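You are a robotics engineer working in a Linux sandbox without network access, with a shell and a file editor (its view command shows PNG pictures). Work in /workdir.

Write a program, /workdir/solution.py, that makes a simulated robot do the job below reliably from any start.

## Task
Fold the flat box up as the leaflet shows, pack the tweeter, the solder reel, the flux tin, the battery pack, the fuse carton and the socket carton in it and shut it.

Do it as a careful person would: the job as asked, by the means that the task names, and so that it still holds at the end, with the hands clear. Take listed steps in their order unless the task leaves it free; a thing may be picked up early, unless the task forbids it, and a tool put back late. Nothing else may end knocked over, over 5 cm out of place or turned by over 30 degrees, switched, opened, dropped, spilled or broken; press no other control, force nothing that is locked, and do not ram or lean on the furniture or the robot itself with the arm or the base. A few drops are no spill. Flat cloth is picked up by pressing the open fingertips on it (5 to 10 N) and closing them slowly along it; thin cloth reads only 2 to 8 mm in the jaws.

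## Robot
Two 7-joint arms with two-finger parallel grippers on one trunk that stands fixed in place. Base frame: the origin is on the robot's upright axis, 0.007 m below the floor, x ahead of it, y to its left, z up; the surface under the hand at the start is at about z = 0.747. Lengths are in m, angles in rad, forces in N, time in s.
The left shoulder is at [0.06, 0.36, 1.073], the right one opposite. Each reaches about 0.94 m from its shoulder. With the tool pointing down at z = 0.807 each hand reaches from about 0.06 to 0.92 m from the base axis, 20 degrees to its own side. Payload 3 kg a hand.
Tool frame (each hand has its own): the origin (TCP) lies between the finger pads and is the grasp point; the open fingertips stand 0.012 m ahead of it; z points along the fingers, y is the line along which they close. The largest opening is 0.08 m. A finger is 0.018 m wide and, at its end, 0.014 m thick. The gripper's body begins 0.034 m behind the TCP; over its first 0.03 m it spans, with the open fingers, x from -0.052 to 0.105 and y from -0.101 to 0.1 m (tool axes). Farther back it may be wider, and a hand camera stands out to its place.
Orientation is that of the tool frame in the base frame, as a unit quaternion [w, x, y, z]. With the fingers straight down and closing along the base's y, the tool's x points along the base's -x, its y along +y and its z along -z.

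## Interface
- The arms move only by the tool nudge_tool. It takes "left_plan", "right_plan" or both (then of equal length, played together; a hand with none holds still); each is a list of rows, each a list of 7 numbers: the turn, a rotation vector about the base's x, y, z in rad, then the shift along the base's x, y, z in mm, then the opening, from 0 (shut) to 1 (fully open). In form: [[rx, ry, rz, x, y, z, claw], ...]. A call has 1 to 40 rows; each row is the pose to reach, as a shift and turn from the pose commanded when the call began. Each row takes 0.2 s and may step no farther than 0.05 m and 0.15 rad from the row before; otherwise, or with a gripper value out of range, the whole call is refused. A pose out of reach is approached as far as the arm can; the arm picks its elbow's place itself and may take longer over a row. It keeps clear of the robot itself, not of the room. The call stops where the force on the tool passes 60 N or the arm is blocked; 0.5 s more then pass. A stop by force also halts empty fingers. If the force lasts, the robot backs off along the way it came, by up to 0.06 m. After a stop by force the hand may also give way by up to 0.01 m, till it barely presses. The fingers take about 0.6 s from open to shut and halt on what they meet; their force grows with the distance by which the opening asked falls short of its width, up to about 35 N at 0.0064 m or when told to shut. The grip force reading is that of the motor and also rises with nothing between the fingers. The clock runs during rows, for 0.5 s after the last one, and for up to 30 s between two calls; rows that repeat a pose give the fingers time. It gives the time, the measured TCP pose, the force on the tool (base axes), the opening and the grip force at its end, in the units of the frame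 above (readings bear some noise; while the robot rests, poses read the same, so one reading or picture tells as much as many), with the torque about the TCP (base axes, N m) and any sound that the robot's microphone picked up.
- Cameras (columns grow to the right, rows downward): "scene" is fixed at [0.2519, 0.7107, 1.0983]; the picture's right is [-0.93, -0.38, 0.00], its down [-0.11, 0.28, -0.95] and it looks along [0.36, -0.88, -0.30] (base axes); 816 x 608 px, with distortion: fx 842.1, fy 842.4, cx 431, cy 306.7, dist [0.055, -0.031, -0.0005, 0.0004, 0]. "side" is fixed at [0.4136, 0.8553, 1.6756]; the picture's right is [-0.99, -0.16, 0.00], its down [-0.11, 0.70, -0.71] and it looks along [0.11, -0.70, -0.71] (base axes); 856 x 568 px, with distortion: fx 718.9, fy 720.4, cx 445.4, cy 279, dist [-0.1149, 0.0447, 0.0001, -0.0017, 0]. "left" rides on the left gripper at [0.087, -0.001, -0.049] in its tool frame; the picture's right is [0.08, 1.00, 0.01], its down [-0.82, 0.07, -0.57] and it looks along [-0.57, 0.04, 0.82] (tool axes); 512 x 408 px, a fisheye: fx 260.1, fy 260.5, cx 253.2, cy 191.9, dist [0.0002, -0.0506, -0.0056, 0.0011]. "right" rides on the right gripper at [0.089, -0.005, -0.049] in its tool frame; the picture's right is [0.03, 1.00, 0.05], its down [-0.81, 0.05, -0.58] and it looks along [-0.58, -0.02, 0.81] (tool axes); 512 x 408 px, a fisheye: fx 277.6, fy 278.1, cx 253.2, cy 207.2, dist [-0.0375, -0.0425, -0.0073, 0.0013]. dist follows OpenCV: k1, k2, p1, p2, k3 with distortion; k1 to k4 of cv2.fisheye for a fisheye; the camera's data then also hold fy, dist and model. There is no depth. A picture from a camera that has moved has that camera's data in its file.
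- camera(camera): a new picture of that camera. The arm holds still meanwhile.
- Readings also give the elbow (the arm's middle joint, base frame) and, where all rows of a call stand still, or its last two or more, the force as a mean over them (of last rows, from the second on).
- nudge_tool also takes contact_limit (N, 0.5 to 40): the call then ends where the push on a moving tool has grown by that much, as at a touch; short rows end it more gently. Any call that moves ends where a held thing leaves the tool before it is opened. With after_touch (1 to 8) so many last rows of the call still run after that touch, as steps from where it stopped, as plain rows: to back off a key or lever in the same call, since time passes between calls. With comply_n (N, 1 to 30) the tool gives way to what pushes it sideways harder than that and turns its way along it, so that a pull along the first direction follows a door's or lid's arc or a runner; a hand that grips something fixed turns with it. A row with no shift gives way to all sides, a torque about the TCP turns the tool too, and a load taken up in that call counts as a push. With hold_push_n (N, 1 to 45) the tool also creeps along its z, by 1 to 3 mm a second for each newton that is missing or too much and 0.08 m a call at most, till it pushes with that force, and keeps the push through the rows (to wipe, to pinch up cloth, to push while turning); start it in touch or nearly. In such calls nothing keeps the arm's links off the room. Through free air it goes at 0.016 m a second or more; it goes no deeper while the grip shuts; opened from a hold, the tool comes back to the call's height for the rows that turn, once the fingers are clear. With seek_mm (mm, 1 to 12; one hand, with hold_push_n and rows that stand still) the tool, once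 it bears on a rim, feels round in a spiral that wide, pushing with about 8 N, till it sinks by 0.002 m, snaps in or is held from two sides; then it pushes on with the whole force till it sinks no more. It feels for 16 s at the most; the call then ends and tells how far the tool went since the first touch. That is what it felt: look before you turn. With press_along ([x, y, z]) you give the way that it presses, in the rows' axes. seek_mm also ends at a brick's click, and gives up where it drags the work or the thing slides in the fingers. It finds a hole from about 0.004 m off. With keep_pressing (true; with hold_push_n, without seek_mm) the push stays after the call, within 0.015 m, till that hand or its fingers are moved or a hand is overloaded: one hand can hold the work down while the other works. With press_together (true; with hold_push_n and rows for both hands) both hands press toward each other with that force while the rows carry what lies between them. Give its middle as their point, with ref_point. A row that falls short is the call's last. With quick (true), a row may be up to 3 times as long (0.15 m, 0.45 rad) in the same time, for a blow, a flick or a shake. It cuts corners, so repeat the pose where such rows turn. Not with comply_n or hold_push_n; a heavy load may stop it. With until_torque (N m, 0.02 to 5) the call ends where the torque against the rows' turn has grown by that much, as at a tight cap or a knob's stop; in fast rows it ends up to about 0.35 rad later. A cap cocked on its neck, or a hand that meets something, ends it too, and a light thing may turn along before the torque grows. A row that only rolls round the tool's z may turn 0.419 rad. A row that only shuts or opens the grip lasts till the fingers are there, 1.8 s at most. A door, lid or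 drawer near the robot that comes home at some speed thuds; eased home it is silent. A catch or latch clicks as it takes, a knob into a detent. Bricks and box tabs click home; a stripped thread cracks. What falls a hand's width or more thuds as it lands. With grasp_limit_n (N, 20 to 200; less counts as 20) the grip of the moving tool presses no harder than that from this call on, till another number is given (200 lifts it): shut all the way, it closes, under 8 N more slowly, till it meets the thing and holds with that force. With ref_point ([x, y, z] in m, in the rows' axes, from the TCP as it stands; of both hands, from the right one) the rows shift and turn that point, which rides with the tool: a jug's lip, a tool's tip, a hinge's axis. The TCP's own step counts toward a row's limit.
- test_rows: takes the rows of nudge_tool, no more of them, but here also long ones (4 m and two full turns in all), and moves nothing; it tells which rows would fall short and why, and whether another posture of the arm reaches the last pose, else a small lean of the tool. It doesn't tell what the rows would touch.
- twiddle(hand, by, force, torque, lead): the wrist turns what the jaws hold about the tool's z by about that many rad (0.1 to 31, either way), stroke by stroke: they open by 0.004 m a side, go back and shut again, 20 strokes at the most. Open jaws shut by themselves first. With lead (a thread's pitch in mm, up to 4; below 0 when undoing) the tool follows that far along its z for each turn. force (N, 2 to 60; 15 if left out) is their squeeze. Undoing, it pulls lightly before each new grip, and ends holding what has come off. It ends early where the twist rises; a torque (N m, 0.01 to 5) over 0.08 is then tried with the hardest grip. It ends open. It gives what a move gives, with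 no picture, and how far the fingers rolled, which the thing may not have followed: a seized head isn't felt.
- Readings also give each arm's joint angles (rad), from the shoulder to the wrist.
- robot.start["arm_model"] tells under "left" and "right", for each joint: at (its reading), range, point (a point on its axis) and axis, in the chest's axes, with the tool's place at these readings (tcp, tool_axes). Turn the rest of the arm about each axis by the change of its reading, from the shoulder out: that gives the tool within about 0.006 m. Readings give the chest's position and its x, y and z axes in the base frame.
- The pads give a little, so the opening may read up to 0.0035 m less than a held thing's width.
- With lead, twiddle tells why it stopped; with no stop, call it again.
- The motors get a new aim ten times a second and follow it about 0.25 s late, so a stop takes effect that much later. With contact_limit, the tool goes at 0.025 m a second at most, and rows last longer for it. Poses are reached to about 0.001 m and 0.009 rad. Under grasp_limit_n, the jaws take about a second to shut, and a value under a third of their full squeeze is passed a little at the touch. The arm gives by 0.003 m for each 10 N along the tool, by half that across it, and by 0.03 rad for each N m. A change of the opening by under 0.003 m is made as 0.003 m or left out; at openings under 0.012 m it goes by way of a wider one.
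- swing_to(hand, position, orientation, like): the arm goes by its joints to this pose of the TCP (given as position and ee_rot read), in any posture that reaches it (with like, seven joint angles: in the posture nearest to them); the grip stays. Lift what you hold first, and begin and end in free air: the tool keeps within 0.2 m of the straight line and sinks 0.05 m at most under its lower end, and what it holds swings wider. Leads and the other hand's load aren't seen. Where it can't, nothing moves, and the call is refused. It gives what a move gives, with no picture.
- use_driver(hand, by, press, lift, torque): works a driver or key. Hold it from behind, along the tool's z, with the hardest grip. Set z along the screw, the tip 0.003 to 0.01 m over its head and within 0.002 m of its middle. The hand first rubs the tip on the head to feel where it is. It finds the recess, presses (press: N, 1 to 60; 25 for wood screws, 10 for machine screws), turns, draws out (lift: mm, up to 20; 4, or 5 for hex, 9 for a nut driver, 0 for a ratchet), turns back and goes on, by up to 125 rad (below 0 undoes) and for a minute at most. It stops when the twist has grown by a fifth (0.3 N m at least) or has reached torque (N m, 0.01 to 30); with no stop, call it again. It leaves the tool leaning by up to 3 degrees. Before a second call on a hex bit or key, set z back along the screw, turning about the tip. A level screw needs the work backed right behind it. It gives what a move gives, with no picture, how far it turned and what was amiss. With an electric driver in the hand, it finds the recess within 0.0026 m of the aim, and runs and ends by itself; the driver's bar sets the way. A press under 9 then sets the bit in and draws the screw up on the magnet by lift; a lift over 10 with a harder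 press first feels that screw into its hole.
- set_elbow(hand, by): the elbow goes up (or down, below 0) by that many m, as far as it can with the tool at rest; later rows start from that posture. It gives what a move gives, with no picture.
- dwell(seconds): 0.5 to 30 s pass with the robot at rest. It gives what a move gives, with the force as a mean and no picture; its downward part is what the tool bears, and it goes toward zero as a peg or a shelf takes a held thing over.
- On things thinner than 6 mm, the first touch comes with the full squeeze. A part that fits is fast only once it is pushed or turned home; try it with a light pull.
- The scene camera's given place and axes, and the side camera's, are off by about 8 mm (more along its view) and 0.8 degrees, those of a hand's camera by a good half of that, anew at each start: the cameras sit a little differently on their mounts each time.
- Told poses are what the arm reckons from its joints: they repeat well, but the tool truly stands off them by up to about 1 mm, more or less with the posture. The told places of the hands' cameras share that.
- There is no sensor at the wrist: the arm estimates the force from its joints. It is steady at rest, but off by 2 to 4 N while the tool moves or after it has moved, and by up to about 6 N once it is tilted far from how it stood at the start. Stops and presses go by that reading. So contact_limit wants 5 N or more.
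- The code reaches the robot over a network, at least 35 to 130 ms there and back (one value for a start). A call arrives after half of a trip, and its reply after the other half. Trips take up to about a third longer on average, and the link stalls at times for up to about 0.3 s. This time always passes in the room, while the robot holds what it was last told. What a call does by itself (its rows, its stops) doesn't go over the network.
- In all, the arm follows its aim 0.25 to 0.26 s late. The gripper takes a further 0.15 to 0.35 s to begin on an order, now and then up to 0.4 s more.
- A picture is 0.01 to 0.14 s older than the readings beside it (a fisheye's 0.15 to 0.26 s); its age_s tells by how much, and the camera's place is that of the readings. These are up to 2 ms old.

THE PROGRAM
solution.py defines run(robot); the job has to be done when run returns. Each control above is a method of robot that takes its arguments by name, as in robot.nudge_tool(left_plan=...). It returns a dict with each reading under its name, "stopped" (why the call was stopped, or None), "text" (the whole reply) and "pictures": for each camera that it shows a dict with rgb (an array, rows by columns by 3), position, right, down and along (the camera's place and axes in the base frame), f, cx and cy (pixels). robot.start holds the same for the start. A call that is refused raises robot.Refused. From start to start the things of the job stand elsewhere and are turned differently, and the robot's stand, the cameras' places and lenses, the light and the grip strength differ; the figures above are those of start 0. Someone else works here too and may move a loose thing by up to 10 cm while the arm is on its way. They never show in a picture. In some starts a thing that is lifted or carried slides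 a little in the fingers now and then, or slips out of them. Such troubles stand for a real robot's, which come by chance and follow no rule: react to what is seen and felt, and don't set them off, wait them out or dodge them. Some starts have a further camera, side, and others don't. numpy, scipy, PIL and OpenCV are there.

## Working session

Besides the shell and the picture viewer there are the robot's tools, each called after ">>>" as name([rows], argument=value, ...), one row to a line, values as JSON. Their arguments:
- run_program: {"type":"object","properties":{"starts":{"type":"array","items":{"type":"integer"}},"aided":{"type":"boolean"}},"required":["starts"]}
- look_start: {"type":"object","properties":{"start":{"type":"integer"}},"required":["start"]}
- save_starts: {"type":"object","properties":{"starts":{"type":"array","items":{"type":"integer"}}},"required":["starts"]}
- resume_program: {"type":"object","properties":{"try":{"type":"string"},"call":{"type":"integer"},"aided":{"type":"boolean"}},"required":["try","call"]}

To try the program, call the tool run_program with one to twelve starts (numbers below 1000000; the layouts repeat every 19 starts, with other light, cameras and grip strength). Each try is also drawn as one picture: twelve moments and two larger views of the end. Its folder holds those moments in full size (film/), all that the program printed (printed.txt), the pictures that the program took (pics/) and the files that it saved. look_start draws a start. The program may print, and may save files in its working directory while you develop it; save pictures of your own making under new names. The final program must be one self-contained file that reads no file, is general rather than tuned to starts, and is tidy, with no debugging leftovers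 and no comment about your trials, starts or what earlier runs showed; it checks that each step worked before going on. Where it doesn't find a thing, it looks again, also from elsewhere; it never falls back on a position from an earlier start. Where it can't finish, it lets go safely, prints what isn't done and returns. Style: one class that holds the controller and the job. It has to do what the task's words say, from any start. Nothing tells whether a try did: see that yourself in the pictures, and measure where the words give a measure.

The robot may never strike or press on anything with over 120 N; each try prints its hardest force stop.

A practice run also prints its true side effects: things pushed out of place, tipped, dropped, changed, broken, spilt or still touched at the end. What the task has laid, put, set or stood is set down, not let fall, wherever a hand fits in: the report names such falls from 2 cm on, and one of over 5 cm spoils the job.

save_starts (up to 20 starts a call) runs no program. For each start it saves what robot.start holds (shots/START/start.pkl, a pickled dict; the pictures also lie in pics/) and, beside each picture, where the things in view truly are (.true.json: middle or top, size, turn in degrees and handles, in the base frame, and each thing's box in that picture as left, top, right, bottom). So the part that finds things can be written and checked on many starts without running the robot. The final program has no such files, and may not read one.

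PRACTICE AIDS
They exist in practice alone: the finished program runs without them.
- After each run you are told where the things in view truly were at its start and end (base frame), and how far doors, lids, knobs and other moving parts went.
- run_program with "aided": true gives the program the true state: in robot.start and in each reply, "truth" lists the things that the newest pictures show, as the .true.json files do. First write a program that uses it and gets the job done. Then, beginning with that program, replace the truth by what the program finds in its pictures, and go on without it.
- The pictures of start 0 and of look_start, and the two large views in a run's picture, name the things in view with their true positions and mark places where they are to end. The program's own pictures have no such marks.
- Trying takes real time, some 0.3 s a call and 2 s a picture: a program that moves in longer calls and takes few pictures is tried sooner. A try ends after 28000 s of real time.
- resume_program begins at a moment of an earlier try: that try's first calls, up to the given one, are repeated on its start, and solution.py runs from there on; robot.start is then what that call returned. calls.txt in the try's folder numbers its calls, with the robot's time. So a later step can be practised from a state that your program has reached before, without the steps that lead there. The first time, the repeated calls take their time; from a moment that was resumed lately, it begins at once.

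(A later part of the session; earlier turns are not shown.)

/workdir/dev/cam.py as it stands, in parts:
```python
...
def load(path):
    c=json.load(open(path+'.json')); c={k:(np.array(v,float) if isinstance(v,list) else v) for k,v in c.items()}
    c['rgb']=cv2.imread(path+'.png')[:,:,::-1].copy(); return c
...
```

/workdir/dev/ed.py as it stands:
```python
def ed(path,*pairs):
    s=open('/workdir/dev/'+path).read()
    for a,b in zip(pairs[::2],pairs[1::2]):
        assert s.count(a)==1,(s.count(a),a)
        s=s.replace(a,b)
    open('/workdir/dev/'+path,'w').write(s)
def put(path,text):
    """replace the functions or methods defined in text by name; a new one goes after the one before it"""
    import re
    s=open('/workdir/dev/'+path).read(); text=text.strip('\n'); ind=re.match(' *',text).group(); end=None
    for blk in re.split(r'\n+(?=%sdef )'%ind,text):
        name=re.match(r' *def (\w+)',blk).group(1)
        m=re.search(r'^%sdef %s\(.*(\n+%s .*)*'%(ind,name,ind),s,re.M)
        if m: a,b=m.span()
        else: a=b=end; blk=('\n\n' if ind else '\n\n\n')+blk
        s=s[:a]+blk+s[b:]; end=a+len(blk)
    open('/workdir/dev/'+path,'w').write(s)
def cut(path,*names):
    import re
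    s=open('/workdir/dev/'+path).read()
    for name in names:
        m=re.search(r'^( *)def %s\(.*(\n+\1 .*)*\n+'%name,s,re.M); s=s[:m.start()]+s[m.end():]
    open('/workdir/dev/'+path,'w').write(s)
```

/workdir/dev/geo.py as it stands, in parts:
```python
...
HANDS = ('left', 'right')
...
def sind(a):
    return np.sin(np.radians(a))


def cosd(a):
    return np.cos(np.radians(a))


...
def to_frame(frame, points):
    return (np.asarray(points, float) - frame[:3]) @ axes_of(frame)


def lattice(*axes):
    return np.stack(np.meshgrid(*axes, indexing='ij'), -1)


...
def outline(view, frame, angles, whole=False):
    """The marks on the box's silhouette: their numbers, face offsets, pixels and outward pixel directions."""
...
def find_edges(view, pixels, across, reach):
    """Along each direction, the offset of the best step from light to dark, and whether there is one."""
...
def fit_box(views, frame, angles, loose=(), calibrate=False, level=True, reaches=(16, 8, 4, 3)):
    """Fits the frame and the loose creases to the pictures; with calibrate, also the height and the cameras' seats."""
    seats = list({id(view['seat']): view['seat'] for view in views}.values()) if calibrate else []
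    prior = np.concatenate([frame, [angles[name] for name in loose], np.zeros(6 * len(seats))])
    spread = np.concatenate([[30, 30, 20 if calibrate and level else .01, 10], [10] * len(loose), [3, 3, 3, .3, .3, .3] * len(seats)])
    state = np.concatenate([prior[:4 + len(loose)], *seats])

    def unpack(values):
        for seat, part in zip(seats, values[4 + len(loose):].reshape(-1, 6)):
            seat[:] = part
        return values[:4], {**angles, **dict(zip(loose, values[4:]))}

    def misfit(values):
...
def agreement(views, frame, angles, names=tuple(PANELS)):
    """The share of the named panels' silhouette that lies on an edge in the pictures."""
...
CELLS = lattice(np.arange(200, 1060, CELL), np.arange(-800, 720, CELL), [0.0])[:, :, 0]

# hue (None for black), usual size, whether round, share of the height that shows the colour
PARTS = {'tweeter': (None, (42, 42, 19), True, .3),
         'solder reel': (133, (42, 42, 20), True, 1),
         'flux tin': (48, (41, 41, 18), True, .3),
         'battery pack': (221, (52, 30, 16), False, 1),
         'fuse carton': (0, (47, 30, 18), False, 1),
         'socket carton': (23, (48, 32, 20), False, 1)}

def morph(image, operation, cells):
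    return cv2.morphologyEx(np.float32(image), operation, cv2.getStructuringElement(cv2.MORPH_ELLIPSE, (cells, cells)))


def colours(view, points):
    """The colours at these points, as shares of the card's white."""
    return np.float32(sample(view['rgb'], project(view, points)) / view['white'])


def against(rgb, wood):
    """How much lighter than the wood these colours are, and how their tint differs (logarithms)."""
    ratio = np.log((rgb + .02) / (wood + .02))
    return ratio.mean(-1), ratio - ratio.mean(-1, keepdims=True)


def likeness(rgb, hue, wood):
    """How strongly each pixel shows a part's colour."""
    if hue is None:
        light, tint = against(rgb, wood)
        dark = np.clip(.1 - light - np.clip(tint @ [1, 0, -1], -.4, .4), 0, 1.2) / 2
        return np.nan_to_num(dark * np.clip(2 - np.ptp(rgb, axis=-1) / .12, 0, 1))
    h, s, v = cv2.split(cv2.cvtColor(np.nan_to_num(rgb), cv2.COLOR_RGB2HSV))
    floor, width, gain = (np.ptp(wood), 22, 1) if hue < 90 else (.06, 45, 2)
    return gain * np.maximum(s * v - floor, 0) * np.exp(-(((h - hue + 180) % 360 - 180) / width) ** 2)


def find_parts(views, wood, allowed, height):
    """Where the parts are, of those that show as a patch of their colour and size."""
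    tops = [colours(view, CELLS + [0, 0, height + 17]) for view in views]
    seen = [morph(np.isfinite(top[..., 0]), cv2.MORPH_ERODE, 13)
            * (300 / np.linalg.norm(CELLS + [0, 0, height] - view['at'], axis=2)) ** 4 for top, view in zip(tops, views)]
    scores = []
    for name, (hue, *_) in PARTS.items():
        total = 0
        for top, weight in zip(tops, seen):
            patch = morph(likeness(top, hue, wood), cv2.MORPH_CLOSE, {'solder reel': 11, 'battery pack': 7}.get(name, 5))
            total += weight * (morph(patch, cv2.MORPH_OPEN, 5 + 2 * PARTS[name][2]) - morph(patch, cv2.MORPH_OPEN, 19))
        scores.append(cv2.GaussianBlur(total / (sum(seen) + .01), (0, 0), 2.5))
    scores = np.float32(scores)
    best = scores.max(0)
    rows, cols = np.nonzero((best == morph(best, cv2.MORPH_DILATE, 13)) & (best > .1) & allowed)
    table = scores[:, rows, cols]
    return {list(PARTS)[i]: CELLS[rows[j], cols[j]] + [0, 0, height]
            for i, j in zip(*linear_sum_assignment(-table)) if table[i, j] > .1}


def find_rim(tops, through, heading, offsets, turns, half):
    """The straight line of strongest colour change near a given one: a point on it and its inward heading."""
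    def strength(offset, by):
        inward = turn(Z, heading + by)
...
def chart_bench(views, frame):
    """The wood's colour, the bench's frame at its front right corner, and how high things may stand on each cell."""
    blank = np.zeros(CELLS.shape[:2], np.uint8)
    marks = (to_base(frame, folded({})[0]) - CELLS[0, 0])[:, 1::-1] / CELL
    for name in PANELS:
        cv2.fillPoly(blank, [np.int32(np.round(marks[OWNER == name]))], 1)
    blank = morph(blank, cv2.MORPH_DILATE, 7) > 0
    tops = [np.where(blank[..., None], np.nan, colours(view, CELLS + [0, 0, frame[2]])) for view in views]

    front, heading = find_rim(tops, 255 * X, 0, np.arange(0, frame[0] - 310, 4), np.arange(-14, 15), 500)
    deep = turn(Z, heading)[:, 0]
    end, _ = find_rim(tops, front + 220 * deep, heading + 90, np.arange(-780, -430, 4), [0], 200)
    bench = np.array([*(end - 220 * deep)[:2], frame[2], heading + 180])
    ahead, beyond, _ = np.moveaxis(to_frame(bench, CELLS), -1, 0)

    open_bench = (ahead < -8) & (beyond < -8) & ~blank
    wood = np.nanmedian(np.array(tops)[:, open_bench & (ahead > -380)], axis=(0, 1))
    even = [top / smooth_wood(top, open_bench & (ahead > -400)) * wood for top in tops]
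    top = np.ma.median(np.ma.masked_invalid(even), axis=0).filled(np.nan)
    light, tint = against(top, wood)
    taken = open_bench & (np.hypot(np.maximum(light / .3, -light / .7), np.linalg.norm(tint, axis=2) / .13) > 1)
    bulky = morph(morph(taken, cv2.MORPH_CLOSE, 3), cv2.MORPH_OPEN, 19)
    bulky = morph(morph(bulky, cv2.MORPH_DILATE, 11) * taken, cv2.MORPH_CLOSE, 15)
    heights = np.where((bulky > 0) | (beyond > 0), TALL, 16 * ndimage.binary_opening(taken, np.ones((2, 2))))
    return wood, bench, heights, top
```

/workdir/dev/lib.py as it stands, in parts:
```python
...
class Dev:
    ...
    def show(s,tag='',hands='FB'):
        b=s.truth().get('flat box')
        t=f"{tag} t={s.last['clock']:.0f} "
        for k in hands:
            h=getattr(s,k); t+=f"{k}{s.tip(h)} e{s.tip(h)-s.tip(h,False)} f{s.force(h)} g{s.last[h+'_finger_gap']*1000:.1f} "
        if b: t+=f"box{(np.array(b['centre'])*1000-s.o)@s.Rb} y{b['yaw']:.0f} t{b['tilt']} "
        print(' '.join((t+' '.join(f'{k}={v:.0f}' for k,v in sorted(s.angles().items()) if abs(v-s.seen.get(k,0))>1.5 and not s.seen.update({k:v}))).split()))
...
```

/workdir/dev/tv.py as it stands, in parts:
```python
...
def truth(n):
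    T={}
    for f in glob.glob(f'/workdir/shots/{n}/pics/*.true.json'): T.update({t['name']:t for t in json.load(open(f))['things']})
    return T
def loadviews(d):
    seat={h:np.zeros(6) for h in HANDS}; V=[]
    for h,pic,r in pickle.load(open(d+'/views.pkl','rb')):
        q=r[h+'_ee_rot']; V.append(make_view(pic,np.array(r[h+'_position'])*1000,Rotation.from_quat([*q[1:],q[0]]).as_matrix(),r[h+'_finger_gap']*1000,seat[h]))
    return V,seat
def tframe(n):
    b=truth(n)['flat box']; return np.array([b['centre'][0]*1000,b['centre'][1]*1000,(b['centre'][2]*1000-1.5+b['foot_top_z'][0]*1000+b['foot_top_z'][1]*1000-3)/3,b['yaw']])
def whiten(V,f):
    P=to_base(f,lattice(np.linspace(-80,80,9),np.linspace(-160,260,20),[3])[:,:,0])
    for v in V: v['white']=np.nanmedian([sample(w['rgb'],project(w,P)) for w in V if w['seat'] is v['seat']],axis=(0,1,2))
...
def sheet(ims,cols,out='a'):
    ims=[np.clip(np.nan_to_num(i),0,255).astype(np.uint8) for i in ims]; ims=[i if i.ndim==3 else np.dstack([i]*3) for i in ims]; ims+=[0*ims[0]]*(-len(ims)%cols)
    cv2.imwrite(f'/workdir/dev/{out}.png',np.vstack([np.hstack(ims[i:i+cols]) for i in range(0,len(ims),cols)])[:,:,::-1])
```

>>> run_program(starts=[13,8,6], aided=true)

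```text
start 13: the program ran to its end; ended at 48 s after 38 calls; force stops 0; side effects: none; picture: runs/050_start13/film.png
truly, at the start (base frame, m): flat box middle [0.555, 0.038, 0.732], turned -12.0 degrees; tweeter middle [0.694, -0.28, 0.742], turned 163.0 degrees; flat box inside top [0.555, 0.04, 0.733], turned -12.0 degrees; solder reel middle [0.801, 0.329, 0.741], turned -79.0 degrees; flux tin middle [0.443, 0.279, 0.74], turned 2.0 degrees; battery pack middle [0.51, 0.425, 0.739], turned 175.0 degrees; fuse carton middle [0.558, -0.332, 0.74], turned 123.0 degrees; socket carton middle [0.635, -0.416, 0.741], turned 57.0 degrees; flat box left lid wing middle [0.491, 0.263, 0.732], turned to 0.0 degrees (shut 90.0, open 0.0); flat box lid middle [0.597, 0.237, 0.732], turned to 0.0 degrees (shut 90.0, open 0.0); flat box lid flap middle [0.617, 0.33, 0.732], turned to 0.0 degrees (shut 90.0, open 0.0); flat box right front ear middle [0.649, -0.091, 0.732], turned to -0.0 degrees (shut 90.0, open 0.0); flat box inner wall middle [0.523, -0.114, 0.732], turned to 0.0 degrees (shut 90.0, open 0.0); flat box left back ear middle [0.46, 0.165, 0.732], turned to 0.0 degrees (shut 90.0, open 0.0); flat box wall top middle [0.528, -0.089, 0.732], turned to -0.0 degrees (shut 90.0, open 0.0); flat box back wall middle [0.577, 0.14, 0.732], turned to -0.0 degrees (shut 90.0, open 0.0)
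truly, at the end (base frame, m): flat box middle [0.555, 0.038, 0.732], turned -12.0 degrees; tweeter middle [0.694, -0.28, 0.742], turned 163.0 degrees; flat box inside top [0.556, 0.04, 0.734], turned -12.0 degrees; solder reel middle [0.801, 0.329, 0.741], turned -79.0 degrees; flux tin middle [0.443, 0.279, 0.74], turned 2.0 degrees; battery pack middle [0.51, 0.425, 0.739], turned 175.0 degrees; fuse carton middle [0.558, -0.332, 0.74], turned 123.0 degrees; socket carton middle [0.635, -0.416, 0.741], turned 57.0 degrees; flat box left lid wing middle [0.491, 0.262, 0.732], turned to 0.0 degrees (shut 90.0, open 0.0); flat box left back ear middle [0.46, 0.164, 0.732], turned to 0.0 degrees (shut 90.0, open 0.0); flat box lid flap middle [0.617, 0.329, 0.732], turned to 0.0 degrees (shut 90.0, open 0.0); flat box lid middle [0.598, 0.237, 0.732], turned to 0.0 degrees (shut 90.0, open 0.0); flat box right front ear middle [0.649, -0.091, 0.732], turned to 0.0 degrees (shut 90.0, open 0.0); yellow jack plug middle [0.385, 0.537, 0.737], turned -173.0 degrees; flat box inner wall middle [0.523, -0.114, 0.732], turned to -0.0 degrees (shut 90.0, open 0.0); flat box wall top middle [0.528, -0.089, 0.732], turned to 0.1 degrees (shut 90.0, open 0.0)
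truly, parts that move: flat box left lid wing turns from 90 (shut) to 0 (open) degrees: 0 at the start, 0 to 0 on the way, 0 at the end; flat box lid turns from 90 (shut) to 0 (open) degrees: 0 at the start, 0 to 0 on the way, 0 at the end; flat box lid flap turns from 90 (shut) to 0 (open) degrees: 0 at the start, 0 to 0 on the way, 0 at the end; flat box right front ear turns from 90 (shut) to 0 (open) degrees: -0 at the start, -0 to -0 on the way, 0 at the end; flat box inner wall turns from 90 (shut) to 0 (open) degrees: 0 at the start, 0 to 0 on the way, -0 at the end; flat box left back ear turns from 90 (shut) to 0 (open) degrees: 0 at the start, 0 to 0 on the way, 0 at the end; flat box wall top turns from 90 (shut) to 0 (open) degrees: -0 at the start, -0 to 0.1 on the way, 0.1 at the end; flat box back wall turns from 90 (shut) to 0 (open) degrees: -0 at the start, -0 to -0 on the way, 0 at the end
19 24s survey b[1. 1. 1.] y0 
[ 468.7 -540.6  730.9  186. ] [ 523.4 -110.   730.9  366. ]
[[-2.0, 0.0], None, [1.0, 1.0], [50.0, 183.0], [-2.0, 0.0], [-3.0, 0.0]]
38 48s close b[1. 1. 1.] y0

start 8: the program ran to its end; ended at 55 s after 40 calls; force stops 0; side effects: none; picture: runs/050_start8/film.png
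truly, at the start (base frame, m): flat box middle [0.703, -0.104, 0.742], turned 169.0 degrees; tweeter middle [0.631, 0.235, 0.752], turned 167.0 degrees; flat box inside top [0.703, -0.105, 0.744], turned 169.0 degrees; solder reel middle [0.512, -0.144, 0.75], turned -46.0 degrees; flux tin middle [0.809, 0.163, 0.75], turned -119.0 degrees; battery pack middle [0.541, 0.021, 0.749], turned 165.0 degrees; fuse carton middle [0.91, -0.404, 0.751], turned -100.0 degrees; socket carton middle [0.65, -0.462, 0.751], turned -39.0 degrees; flat box right lid wing middle [0.558, -0.286, 0.742], turned to 0.0 degrees (shut 90.0, open 0.0); flat box lid middle [0.666, -0.303, 0.742], turned to 0.0 degrees (shut 90.0, open 0.0); flat box right front ear middle [0.606, 0.023, 0.742], turned to -0.0 degrees (shut 90.0, open 0.0); flat box right back ear middle [0.568, -0.184, 0.742], turned to 0.0 degrees (shut 90.0, open 0.0); flat box lid flap middle [0.649, -0.396, 0.742], turned to 0.0 degrees (shut 90.0, open 0.0); flat box inner wall middle [0.732, 0.049, 0.742], turned to 0.0 degrees (shut 90.0, open 0.0); flat box back wall middle [0.684, -0.206, 0.742], turned to -0.0 degrees (shut 90.0, open 0.0); flat box wall top middle [0.727, 0.024, 0.742], turned to -0.0 degrees (shut 90.0, open 0.0)
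truly, at the end (base frame, m): flat box middle [0.704, -0.103, 0.742], turned 169.0 degrees; tweeter middle [0.631, 0.235, 0.752], turned 167.0 degrees; flat box inside top [0.704, -0.104, 0.744], turned 169.0 degrees; solder reel middle [0.512, -0.144, 0.75], turned -46.0 degrees; flux tin middle [0.809, 0.163, 0.75], turned -119.0 degrees; battery pack middle [0.541, 0.021, 0.749], turned 165.0 degrees; fuse carton middle [0.91, -0.404, 0.751], turned -100.0 degrees; socket carton middle [0.65, -0.462, 0.751], turned -39.0 degrees; flat box lid flap middle [0.65, -0.395, 0.742], turned to 0.0 degrees (shut 90.0, open 0.0); flat box lid middle [0.667, -0.302, 0.742], turned to 0.0 degrees (shut 90.0, open 0.0); flat box left lid wing middle [0.774, -0.325, 0.742], turned to 0.0 degrees (shut 90.0, open 0.0); flat box right lid wing middle [0.559, -0.285, 0.742], turned to 0.0 degrees (shut 90.0, open 0.0); yellow jack plug middle [0.572, 0.372, 0.748], turned 165.0 degrees; flat box back wall middle [0.685, -0.205, 0.742], turned to -0.0 degrees (shut 90.0, open 0.0); flat box left back ear middle [0.802, -0.226, 0.742], turned to 0.0 degrees (shut 90.0, open 0.0); flat box right back ear middle [0.568, -0.183, 0.742], turned to 0.0 degrees (shut 90.0, open 0.0)
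truly, parts that move: flat box right lid wing turns from 90 (shut) to 0 (open) degrees: 0 at the start, 0 to 0 on the way, 0 at the end; flat box lid turns from 90 (shut) to 0 (open) degrees: 0 at the start, 0 to 0 on the way, 0 at the end; flat box right front ear turns from 90 (shut) to 0 (open) degrees: -0 at the start, -0 to -0 on the way, 0 at the end; flat box right back ear turns from 90 (shut) to 0 (open) degrees: 0 at the start, 0 to 0 on the way, 0 at the end; flat box lid flap turns from 90 (shut) to 0 (open) degrees: 0 at the start, 0 to 0 on the way, 0 at the end; flat box inner wall turns from 90 (shut) to 0 (open) degrees: 0 at the start, 0 to 0 on the way, -0 at the end; flat box back wall turns from 90 (shut) to 0 (open) degrees: -0 at the start, -0 to -0 on the way, -0 at the end; flat box wall top turns from 90 (shut) to 0 (open) degrees: -0 at the start, -0 to -0 on the way, 0 at the end
20 25s survey b[1. 0. 1.] y-1 
[ 426.7 -641.5  741.2  176. ] [572.1   8.5 741.2 176. ]
[[1.0, 1.0], [0.0, 0.0], [-1.0, 1.0], [-5.0, 3.0], [-2.0, 0.0], [-10.0, 10.0]]
40 55s close b[1. 0. 1.] y-1

start 6: the program ran to its end; ended at 55 s after 42 calls; force stops 0; side effects: none; picture: runs/050_start6/film.png
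truly, at the start (base frame, m): flat box middle [0.477, -0.091, 0.751], turned 160.0 degrees; tweeter middle [0.518, -0.49, 0.761], turned -19.0 degrees; flat box inside top [0.476, -0.092, 0.753], turned 160.0 degrees; solder reel middle [0.521, 0.14, 0.759], turned 51.0 degrees; flux tin middle [0.355, -0.452, 0.758], turned -35.0 degrees; battery pack middle [0.656, 0.144, 0.758], turned -45.0 degrees; fuse carton middle [0.471, 0.292, 0.759], turned -41.0 degrees; socket carton middle [0.631, -0.309, 0.76], turned 160.0 degrees; flat box wall top middle [0.522, 0.032, 0.751], turned to -0.0 degrees (shut 90.0, open 0.0); flat box inner wall middle [0.53, 0.055, 0.751], turned to 0.0 degrees (shut 90.0, open 0.0); flat box front wall middle [0.513, 0.007, 0.751], turned to -0.0 degrees (shut 90.0, open 0.0); flat box right front ear middle [0.402, 0.051, 0.751], turned to -0.0 degrees (shut 90.0, open 0.0); flat box left lid wing middle [0.508, -0.322, 0.751], turned to 0.0 degrees (shut 90.0, open 0.0); flat box lid middle [0.406, -0.281, 0.751], turned to -0.0 degrees (shut 90.0, open 0.0); flat box lid flap middle [0.374, -0.37, 0.751], turned to 0.0 degrees (shut 90.0, open 0.0); flat box right side middle [0.365, -0.049, 0.751], turned to 0.0 degrees (shut 90.0, open 0.0)
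truly, at the end (base frame, m): flat box middle [0.477, -0.091, 0.751], turned 160.0 degrees; tweeter middle [0.518, -0.49, 0.761], turned -19.0 degrees; flat box inside top [0.476, -0.092, 0.753], turned 160.0 degrees; solder reel middle [0.521, 0.14, 0.759], turned 51.0 degrees; flux tin middle [0.355, -0.452, 0.758], turned -35.0 degrees; battery pack middle [0.656, 0.144, 0.758], turned -45.0 degrees; fuse carton middle [0.471, 0.292, 0.759], turned -41.0 degrees; socket carton middle [0.631, -0.309, 0.76], turned 160.0 degrees; flat box left back ear middle [0.552, -0.229, 0.751], turned to 0.0 degrees (shut 90.0, open 0.0); flat box left lid wing middle [0.508, -0.322, 0.751], turned to 0.0 degrees (shut 90.0, open 0.0); flat box left side middle [0.589, -0.132, 0.751], turned to 0.0 degrees (shut 90.0, open 0.0); flat box back wall middle [0.441, -0.189, 0.751], turned to -0.0 degrees (shut 90.0, open 0.0); flat box lid middle [0.406, -0.282, 0.751], turned to 0.0 degrees (shut 90.0, open 0.0); leaflet middle [0.797, -0.056, 0.882], turned -95.0 degrees; green jack plug middle [0.526, 0.465, 0.756], turned -179.0 degrees; blue jack plug middle [0.578, 0.417, 0.756], turned 144.0 degrees
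truly, parts that move: flat box wall top turns from 90 (shut) to 0 (open) degrees: -0 at the start, -0 to 0.1 on the way, 0.1 at the end; flat box inner wall turns from 90 (shut) to 0 (open) degrees: 0 at the start, 0 to 0 on the way, -0 at the end; flat box front wall turns from 90 (shut) to 0 (open) degrees: -0 at the start, -0 to -0 on the way, 0 at the end; flat box right front ear turns from 90 (shut) to 0 (open) degrees: -0 at the start, -0 to -0 on the way, 0 at the end; flat box left lid wing turns from 90 (shut) to 0 (open) degrees: 0 at the start, 0 to 0 on the way, 0 at the end; flat box lid turns from 90 (shut) to 0 (open) degrees: -0 at the start, -0 to -0 on the way, 0 at the end; flat box lid flap turns from 90 (shut) to 0 (open) degrees: 0 at the start, 0 to 0 on the way, 0 at the end; flat box right side turns from 90 (shut) to 0 (open) degrees: 0 at the start, 0 to 0 on the way, 0 at the end
21 26s survey b[-1. 0. 1.] y0 
[ 286.4 -583.6  750.   176. ] [497.1  70.  750.  176. ]
[[2.0, -2.0], [-1.0, 4.0], [1.0, 0.0], [-8.0, 4.0], [1.0, 0.0], [-3.0, 1.0]]
42 55s close b[-1. 0. 1.] y0
```

```bash
cd /workdir/dev; cat >> tv.py <<'E'
def state(p):
    D=pickle.load(open(p if p.startswith('/') else f'/workdir/runs/{p}.pkl','rb'))
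    for v in D['views']: v['rgb']=np.float32(v['rgb']); v['grey']=v['rgb'].mean(2)
    return D
E
cat > /tmp/t3.py <<'E'
import sys; sys.path.insert(0,'/workdir/dev')
from tv import *
ims=[]
for p in('050_start13/38','050_start8/40','050_start6/42'):
    D=state(p); a=[];b=[]; print(D['wood']*100,D['whites'])
    for v,n in zip(D['views'],PARTS):
        G=lattice(np.arange(-55,55,.8),np.arange(-55,55,.8),[0])[:,:,0]+np.array(D['T'][n]['centre'])*1000
        c=colours(v,G); a.append(c*220); b.append(likeness(c,PARTS[n][0],D['wood'])*400)
    ims+=a+b
sheet(ims,6)
E
python /tmp/t3.py
```

```text
[50.8 44.9 38.2] {'left': array([184.1, 181.8, 177.2]), 'right': array([172. , 165.2, 166.6])}
[55.6 48.  43.1] {'left': array([171.4, 163.5, 148.1]), 'right': array([161.2, 152.8, 147.1])}
[60.  52.4 43.7] {'left': array([143.2, 150. , 158. ]), 'right': array([153.9, 152.5, 150.3])}
```

View /workdir/dev/a.png

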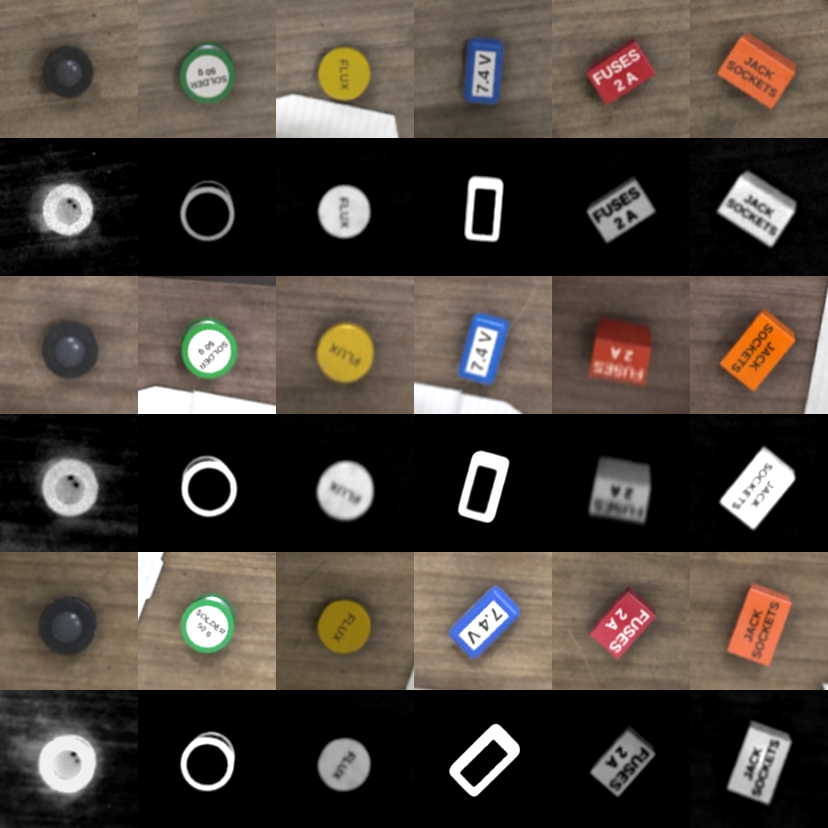

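```bash
cd /workdir/dev; python - <<'E'
from ed import *
s=open('geo.py').read(); a=s.index('# hue (None for black)'); b=s.index('def morph')
s=s[:a]+'''# hue (None for black), usual size, whether round, share of the top that a label leaves in that colour
PARTS = {'tweeter': (None, (42, 42, 18), True, 1),
         'solder reel': (133, (42, 42, 20), True, .3),
         'flux tin': (48, (41, 41, 18), True, 1),
         'battery pack': (221, (52, 30, 16), False, .7),
         'fuse carton': (0, (47, 30, 18), False, .7),
         'socket carton': (23, (48, 32, 20), False, 1)}


'''+s[b:]
open('geo.py','w').write(s)
put('geo.py','''
def against(rgb, wood):
    """How much lighter than the wood these colours are, and how their tint differs (logarithms)."""
    ratio = np.log((rgb + .02) / (wood + .02))
    return ratio.mean(-1), ratio - ratio.mean(-1, keepdims=True)

def unlike(rgb, wood):
    """Over 1 for colours that the wood does not take on, even in a shadow."""
    light, tint = against(rgb, wood)
    return np.nan_to_num(np.hypot(np.maximum(light / .3, -light / .7), np.linalg.norm(tint, axis=-1) / .13))

def likeness(rgb, hue, wood):
    """How strongly each pixel shows a part's colour."""
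    if hue is None:
        light, tint = against(rgb, wood)
        dark = np.clip(.1 - light - np.clip(tint @ [1, 0, -1], -.4, .4), 0, 1.2) / 2
        return np.nan_to_num(dark * np.clip(2 - np.ptp(rgb, axis=-1) / .12, 0, 1))
    h, s, v = cv2.split(cv2.cvtColor(np.nan_to_num(rgb), cv2.COLOR_RGB2HSV))
    floor, width, gain = (np.ptp(wood), 22, 1) if hue < 90 else (.03, 45, 2)
    return gain * np.maximum(s * v - floor, 0) * np.exp(-(((h - hue + 180) % 360 - 180) / width) ** 2)

def score_parts(views, wood, height):
    """For each part and cell, how much a patch of that part's colour and size shows there."""
    total, weights = 0, .01
    for view in views:
        top = colours(view, CELLS + [0, 0, height + 17])
        weight = morph(np.isfinite(top[..., 0]), cv2.MORPH_ERODE, 13) * (300 / np.linalg.norm(CELLS + [0, 0, height] - view['at'], axis=2)) ** 4
        solid = morph(morph(np.minimum(unlike(top, wood) / 2, 1), cv2.MORPH_CLOSE, 3), cv2.MORPH_OPEN, 7)
        patches = []
        for hue, _, _, share in PARTS.values():
            patch = likeness(top, hue, wood)
            patch = morph(morph(patch, cv2.MORPH_CLOSE, 5), cv2.MORPH_OPEN, 7) if hue is None else patch * solid ** 2 / share
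            patches.append(cv2.GaussianBlur(patch - morph(patch, cv2.MORPH_OPEN, 19), (0, 0), 3.5))
        total, weights = total + weight * np.array(patches), weights + weight
    return np.float32(total / weights)

def find_parts(views, wood, allowed, height):
    """Where the parts are, of those that show."""
    scores = score_parts(views, wood, height)
    best = scores.max(0)
    rows, cols = np.nonzero((best == morph(best, cv2.MORPH_DILATE, 13)) & (best > .06) & allowed)
    table = scores[:, rows, cols]
    return {list(PARTS)[i]: CELLS[rows[j], cols[j]] + [0, 0, height]
            for i, j in zip(*linear_sum_assignment(-table)) if table[i, j] > .06}

def fit_silhouette(hull, slant, size, disc):
    """Fits a disc or a block of about this size, seen at a slant, to an outline: misfit, middle, yaw and size."""
    angles = np.arange(0, 360, 6)
    ways = np.column_stack([cosd(angles), sind(angles)])
    extent = (hull @ ways.T).max(0)
    middle = 2 * extent @ ways / len(ways)
    extent = extent - ways @ middle - size[2] / 2 * abs(ways @ slant)
    fits = []
    for yaw in range(90, 270, 2):
        model = np.hypot(*ways.T) * size[0] / 2 if disc else 2 + (size[0] / 2 - 2) * abs(cosd(angles - yaw)) + (size[1] / 2 - 2) * abs(sind(angles - yaw))
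        scale = np.clip(extent @ model / (model @ model), .9, 1.1)
        fits.append((np.sqrt(np.mean((extent - scale * model) ** 2)), yaw, scale))
    misfit, yaw, scale = min(fits)
    return misfit, middle, yaw, scale * np.array(size)

def fit_part(view, name, near, wood, span=125):
    """The frame and the size, as it lies, of a part that shows near this place; or None."""
    hue, (length, width, height), disc, _ = PARTS[name]
    middle = near[:3] + height / 2 * Z
    top = colours(view, lattice(*[np.arange(-span, span)] * 2, [0])[:, :, 0] + middle)
    likes = {other: cv2.GaussianBlur(likeness(top, PARTS[other][0], wood), (0, 0), .8) for other in PARTS}
    like = likes[name] - cv2.morphologyEx(likes[name], cv2.MORPH_OPEN, np.ones((61, 61)))
    whole = cv2.erode(np.uint8(np.isfinite(top[..., 0])), None, iterations=2, borderValue=0)
    faces = [((length, width, height), disc), ((length, height, width), False), ((width, height, length), False)]
    fits = []
    for peak in like[(like == ndimage.maximum_filter(like, 41)) & (like > .15)]:
        level = cv2.morphologyEx(np.uint8(like > (.42 if hue is not None else .5) * peak), cv2.MORPH_CLOSE, np.ones((5, 5)))
        labels = ndimage.label(level)[0]
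        patch = labels == labels[like == peak][0]
        if whole[patch].all() and max(PARTS, key=lambda other: likes[other][patch].sum()) == name:
            hull = cv2.convexHull(np.argwhere(patch))[:, 0] - span + middle[:2]
            slant = (hull.mean(0) - view['at'][:2]) / (view['at'][2] - middle[2])
            for k, face in enumerate(faces):
                misfit, place, yaw, size = fit_silhouette(hull, slant, *face)
                fits.append((misfit + .3 * (k > 0), np.r_[place - slant * (size[2] - height) / 2, near[2], yaw], size))
    misfit, *found = min(fits, key=lambda fit: fit[0], default=[np.inf])
    fit_part.misfit = misfit
    return found if misfit < 2.5 else None
''')
ed('geo.py','''    light, tint = against(top, wood)
    taken = open_bench & (np.hypot(np.maximum(light / .3, -light / .7), np.linalg.norm(tint, axis=2) / .13) > 1)''','''    taken = open_bench & (unlike(top, wood) > 1)''')
E
cat > /tmp/t3.py <<'E'
import sys; sys.path.insert(0,'/workdir/dev')
from tv import *
for p in('050_start13/38','050_start8/40','050_start6/42'):
    D=state(p); t=time.time(); o=[]
    for v,n in zip(D['views'],PARTS):
        T=D['T'][n]; c=np.array(T['centre'])*1000; r=fit_part(v,n,np.r_[c[:2]+[5,-7],D['box'][2]],D['wood'])
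        o.append(f'{fit_part.misfit:.1f} '+('None' if r is None else f"{(r[0][:2]-c[:2]).round()}{'' if PARTS[n][2] else round((r[0][3]-T['yaw']+90)%180-90)}{(r[1]-np.array(T['size'])*1000)[:2].round()}"))
    print(p,' | '.join(o).replace('. ',' ').replace('.]',']'),round(time.time()-t,1))
def rep(n,V,f):
    wood,bench,Hh,top=chart_bench(V,f); T=truth(n); t=time.time()
    al=(morph(Hh>100,cv2.MORPH_DILATE,9)==0)&(to_frame(bench,CELLS)[...,0]<-10)&(CELLS[...,0]<980)
    S=score_parts(V,wood,f[2])*al; out=[]
    o=np.min([np.linalg.norm(CELLS[...,:2]-np.array(T[m]['centre'][:2])*1000,axis=2) for m in PARTS],0)
    for s,name in zip(S,PARTS):
        d=np.linalg.norm(CELLS[...,:2]-np.array(T[name]['centre'][:2])*1000,axis=2)
        out.append(f'{s[d<18].max()*100:3.0f}/{s[o>45].max()*100:<3.0f}')
    F=find_parts(V,wood,al,f[2])
    print(n,*out,[round(np.linalg.norm(F[m][:2]-np.array(T[m]['centre'][:2])*1000)) if m in F else None for m in PARTS],round(time.time()-t,1))
for n in(0,4,16,18):
    V,seat=loadviews(f'/workdir/runs/048_start{n}'); f,a=fit_box(V,tframe(n),{},calibrate=True); whiten(V,f); rep(n,V,f)
for p in('049_start1/21','049_start14/22','050_start13/19','050_start8/20','050_start6/21'):
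    D=state(p); rep(int(p[9:-3]),D['views'],D['box'])
E
python /tmp/t3.py
```

```text
050_start13/38 1.3 [ 3 -2][-0 -0] | 0.7 [4 0][-1 -1] | 1.0 [ 4 -1][-2 -2] | 1.7 [2 1]-1[-2 -1] | 1.1 [ 3 -0]-1[-3 -2] | 0.9 [ 2 -2]-1[-1 -1] 0.2
050_start8/40 1.0 [4 0][-2 -2] | 0.9 [3 1][-2 -2] | 1.4 [6 0][-4 -4] | 0.7 [3 0]1[-4 -3] | 1.7 [ 9 -0]2[-1 -1] | 0.7 [ 4 -1]-3[-2 -1] 0.2
050_start6/42 1.9 [ 3 -3][1 1] | 0.6 [2 1][-2 -2] | 1.0 [ 4 -1][-3 -3] | 0.5 [1 1]-3[-7 -4] | 1.3 [4 1]-3[-2 -2] | 0.8 [4 0]-2[-2 -2] 0.6
0  29/16   49/6    42/2    46/20   36/3    45/4   [1, 11, 2, 22, 1, 1] 0.7
4  35/17   34/4    41/2    46/6    25/2    30/3   [0, 7, 1, 10, 3, 1] 0.6
16  33/33   23/2    40/2    53/15   16/8    23/5   [1, 11, 1, 18, 2, 1] 0.6
18  19/20   30/3    36/2    51/11   31/3    35/4   [514, 9, 3, 16, 4, 2] 0.6
1  27/19   23/7    34/8    30/5    21/3    30/5   [1, 10, 1, 4, 3, 1] 0.6
14  38/16   24/3    42/9    38/9    26/2    34/5   [4, 4, 2, 14, 2, 2] 0.6
13  30/11   14/28   35/2    24/26   22/3    31/4   [2, 409, 1, 192, 2, 3] 0.6
8  32/10   36/4    34/4    45/18   30/4    49/8   [1, 9, 1, 11, 2, 3] 0.6
6  36/32   47/5    26/1    50/15   20/9    26/3   [3, 9, 1, 18, 4, 3] 0.6
```

```bash
cd /workdir/dev; cat > /tmp/t4.py <<'E'
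import sys; sys.path.insert(0,'/workdir/dev')
from tv import *
import geo
ims=[]
for p in('050_start13/19','050_start6/21'):
    D=state(p); print(p,D['seats'])
    for v in D['views'][::2]:
        ims.append(cv2.resize(np.nan_to_num(colours(v,CELLS+[0,0,D['box'][2]+17]))[10:200,200:][::-1,::-1]*220,None,fx=1.7,fy=1.7))
sheet(ims,3)
fe=geo.find_edges
for p in('050_start13/19','050_start6/21','050_start8/20','049_start1/21'):
    D=state(p); o=[]
    for b in(0,.3,.6,.9):
        geo.find_edges=lambda *a:(lambda s,ok:(s-b,ok))(*fe(*a))
        f,_=fit_box(D['views'],D['box'],{},calibrate=True,reaches=(4,3,3))
        e=np.concatenate([(lambda s,ok:s[ok])(*geo.find_edges(v,*outline(v,f,{})[2:],3)) for v in D['views']])
        o.append(f"b{b} dz={f[2]-D['box'][2]:.1f} mad={np.median(abs(e)):.3f}")
    print(p,o)
E
python /tmp/t4.py
```

```text
050_start13/19 {'left': array([ 1.8, -1. ,  2.5, -0.2,  0.2,  0.1]), 'right': array([-0.1,  4.5,  0.1, -0.1,  0.4,  0.5])}
050_start6/21 {'left': array([ 0. ,  0.6, -0.6, -0.4,  0.1,  0.1]), 'right': array([  0.3,   2.7, -10.5,   0.2,   0.8,   0.2])}
050_start13/19 ['b0 dz=3.0 mad=0.250', 'b0.3 dz=4.8 mad=0.200', 'b0.6 dz=5.5 mad=0.150', 'b0.9 dz=5.5 mad=0.150']
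050_start6/21 ['b0 dz=3.0 mad=0.250', 'b0.3 dz=4.8 mad=0.200', 'b0.6 dz=5.5 mad=0.150', 'b0.9 dz=-5.0 mad=0.150']
050_start8/20 ['b0 dz=-0.6 mad=0.000', 'b0.3 dz=2.0 mad=0.200', 'b0.6 dz=3.7 mad=0.150', 'b0.9 dz=4.3 mad=0.350']
049_start1/21 ['b0 dz=2.0 mad=0.250', 'b0.3 dz=3.8 mad=0.200', 'b0.6 dz=5.2 mad=0.350', 'b0.9 dz=4.5 mad=0.350']
```

View /workdir/dev/a.png

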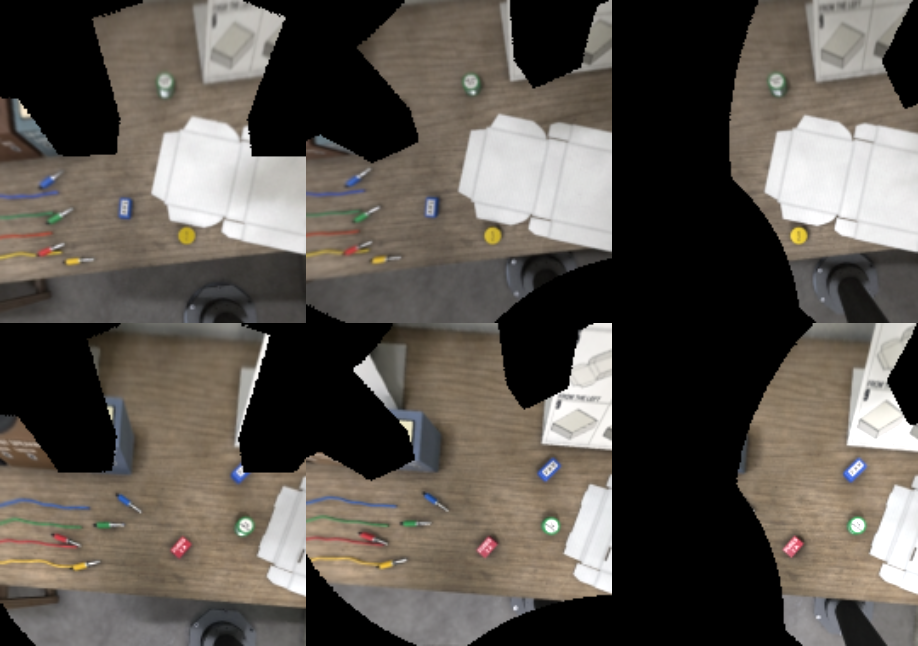

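```bash
cd /workdir/dev; python - <<'E'
from ed import *
s=open('geo.py').read(); a=s.index('# hue (None for black)'); b=s.index('def morph')
s=s[:a]+'''# hue (None for black), usual size, whether round, share of the height (from the top) that has the hue
PARTS = {'tweeter': (None, (42, 42, 19), True, .3),
         'solder reel': (133, (42, 42, 20), True, 1),
         'flux tin': (48, (41, 41, 18), True, .3),
         'battery pack': (221, (52, 30, 16), False, 1),
         'fuse carton': (0, (47, 30, 18), False, 1),
         'socket carton': (23, (48, 32, 20), False, 1)}


'''+s[b:]
open('geo.py','w').write(s)
put('geo.py','''
def score_parts(views, wood, height):
    """For each part and cell, how much a patch of that part's colour and size shows there, white print included."""
    total, weights = 0, .01
    for view in views:
        top = colours(view, CELLS + [0, 0, height + 17])
        nearness = 300 / np.linalg.norm(CELLS + [0, 0, height] - view['at'], axis=2)
        weight = morph(np.isfinite(top[..., 0]), cv2.MORPH_ERODE, 13) * nearness ** 4
        white = np.nan_to_num(np.maximum(top[..., 2] - wood[2] - .05, 0))
        patches = []
        for hue, _, disc, _ in PARTS.values():
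            patch = likeness(top, hue, wood)
            if hue is not None:
                patch = np.minimum(morph(patch, cv2.MORPH_DILATE, 9), patch + 2 * white)
            patch = morph(patch, cv2.MORPH_CLOSE, 5)
            patches.append(cv2.GaussianBlur(morph(patch, cv2.MORPH_OPEN, 7) - morph(patch, cv2.MORPH_OPEN, 19), (0, 0), 2.5))
        total, weights = total + weight * np.array(patches), weights + weight
    return np.float32(total / weights)

def fit_part(view, name, near, wood, span=125):
    """The frame and the size, as it lies, of a part that shows near this place; or None."""
    hue, (length, width, height), disc, share = PARTS[name]
    middle = near[:3] + height / 2 * Z
    top = colours(view, lattice(*[np.arange(-span, span)] * 2, [0])[:, :, 0] + middle)
    likes = {other: cv2.GaussianBlur(likeness(top, PARTS[other][0], wood), (0, 0), .8) for other in PARTS}
    like = likes[name] - cv2.morphologyEx(likes[name], cv2.MORPH_OPEN, np.ones((61, 61)))
    whole = cv2.erode(np.uint8(np.isfinite(top[..., 0])), None, iterations=2, borderValue=0)
    faces = [((length, width, height), disc, share), ((length, height * share, width), False, 1), ((width, height, length), False, 1)]
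    fits = []
    for peak in like[(like == ndimage.maximum_filter(like, 41)) & (like > .15)]:
        level = cv2.morphologyEx(np.uint8(like > (.3 if hue is not None else .5) * peak), cv2.MORPH_CLOSE, np.ones((5, 5)))
        labels = ndimage.label(level)[0]
        patch = labels == labels[like == peak][0]
        if whole[patch].all() and max(PARTS, key=lambda other: likes[other][patch].sum()) == name:
            hull = cv2.convexHull(np.argwhere(patch))[:, 0] - span + middle[:2]
            slant = (hull.mean(0) - view['at'][:2]) / (view['at'][2] - middle[2])
            for k, (size, round_, shown) in enumerate(faces):
                misfit, place, yaw, scale = fit_silhouette(hull, slant * shown, size, round_)
                place -= slant * (size[2] * (1 - shown / 2) - height / 2)
                fits.append((misfit + .3 * (k > 0), np.r_[place, near[2], yaw], scale * np.maximum(size, height)))
    misfit, *found = min(fits, key=lambda fit: fit[0], default=[np.inf])
    fit_part.misfit = misfit
    return found if misfit < 2.5 else None
''')
ed('geo.py',"return misfit, middle, yaw, scale * np.array(size)","return misfit, middle, yaw, scale","misfit, middle, yaw and size.","misfit, middle, yaw and scale.","[3, 3, 3, .3, .3, .3]","[3, 3, 5, .35, .35, .35]")
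E
python /tmp/t3.py
cat > /tmp/t4.py <<'E'
import sys; sys.path.insert(0,'/workdir/dev')
from tv import *
for p,q in(('050_start13/38','050_start13/19'),('050_start8/40','050_start8/20'),('050_start6/42','050_start6/21')):
    D=state(p); S=state(q); t=time.time(); o=[]
    for k,v in enumerate(S['views']): v['seat']=D['seats'][HANDS[k%2]]
    V=S['views']+[v for v in D['views'] if agreement([v],D['box'],{})>.3]
    f,_=fit_box(V,D['box'],{},calibrate=True,level=False,reaches=(8,4,3,3,3)); print(len(V),f-D['box'],D['seats'])
    for v,n in zip(D['views'],PARTS):
        T=D['T'][n]; c=np.array(T['centre'])*1000; r=fit_part(v,n,np.r_[c[:2]+[5,-7],D['box'][2]],D['wood'])
        o.append(f'{fit_part.misfit:.1f} '+('None' if r is None else f"{(r[0][:2]-c[:2]).round()}{'' if PARTS[n][2] else round((r[0][3]-T['yaw']+90)%180-90)}{(r[1]-np.array(T['size'])*1000)[:2].round()}"))
    print(p,' | '.join(o).replace('. ',' ').replace('.]',']'),round(time.time()-t,1))
E
python /tmp/t4.py
```

```text
050_start13/38 0.8 [ 0 -2][2 2] | 0.6 [3 0][0 0] | 0.3 [1 0][2 2] | 1.2 [2 1]-1[-2 -1] | 0.9 [ 3 -0]-1[-1 -1] | 0.8 [ 2 -1]-1[ 0 -0] 0.2
050_start8/40 0.5 [1 1][1 1] | 0.8 [3 1][-1 -1] | 0.3 [2 1][2 2] | 0.5 [3 0]1[-4 -3] | 0.9 [ 8 -0]0[-1 -1] | 0.7 [ 4 -1]-3[-1 -0] 0.1
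050_start6/42 1.5 [ 1 -1][2 2] | 0.6 [2 1][-1 -1] | 0.2 [1 0][1 1] | 0.5 [1 1]-3[-5 -3] | 1.0 [3 1]-3[-2 -2] | 0.6 [3 0]-2[-1 -1] 0.6
0  37/19   49/9    60/14   73/13   35/10   57/3   [1, 3, 2, 14, 1, 1] 0.6
4  43/20   32/10   56/11   95/9    24/11   35/6   [0, 1, 1, 1, 1, 1] 0.6
16  42/37   29/7    52/15   77/11   19/13   32/8   [1, 1, 1, 9, 2, 1] 0.6
18  23/22   34/11   47/17   83/16   31/13   45/16  [5, 4, 3, 7, 2, 2] 0.6
1  35/22   28/12   46/21   66/17   25/17   39/8   [1, 2, 1, 2, 1, 1] 0.6
14  48/16   31/11   53/15   64/8    24/10   42/5   [4, 5, 2, 5, 4, 2] 0.6
13  38/14   17/8    49/14   40/14   22/14   35/7   [2, 1, 3, 2, 2, 3] 0.6
8  39/11   39/3    42/13   74/10   23/11   57/7   [1, 0, 1, 6, 2, 3] 0.6
6  43/38   52/11   35/15   92/10   23/14   33/7   [3, 4, 1, 9, 1, 3] 0.6
11 [-0.2 -0.2  0.  -0. ] {'left': array([ 2.2, -1.7,  2.9, -0.3,  0.1,  0.2]), 'right': array([-1. ,  4.3,  0.9, -0.1,  0.5,  0.5])}
050_start13/38 0.8 [ 0 -3][2 2] | 0.5 [3 1][-0 -0] | 0.2 [1 0][2 2] | 1.5 [1 1]-1[-2 -1] | 0.7 [ 3 -1]-1[-2 -1] | 0.8 [ 1 -2]-1[ 0 -0] 0.5
12 [0.3 0.9 0.  0. ] {'left': array([ 2.4, -4.4, -5. ,  0.3,  0.4,  0.2]), 'right': array([ 2.4,  2.5,  4.9, -0.6,  0.5,  0.2])}
050_start8/40 0.5 [-0  0][1 1] | 0.7 [3 0][-2 -2] | 0.3 [1 1][2 2] | 0.5 [1 0]1[-4 -3] | 0.9 [ 7 -1]0[-1 -1] | 0.6 [ 4 -2]-3[-1 -0] 0.5
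12 [0.7 0.  0.  0.1] {'left': array([-0.7,  0.9, -1. , -0.3,  0.2, -0.1]), 'right': array([-2.6,  3. , -9.5,  0.1,  1.1,  0.2])}
050_start6/42 1.6 [ 1 -2][2 2] | 0.5 [2 1][-1 -1] | 0.2 [ 2 -1][1 1] | 0.5 [1 1]-1[-5 -3] | 0.9 [3 1]-3[-2 -2] | 0.6 [ 4 -1]-2[-1 -1] 1.0
```

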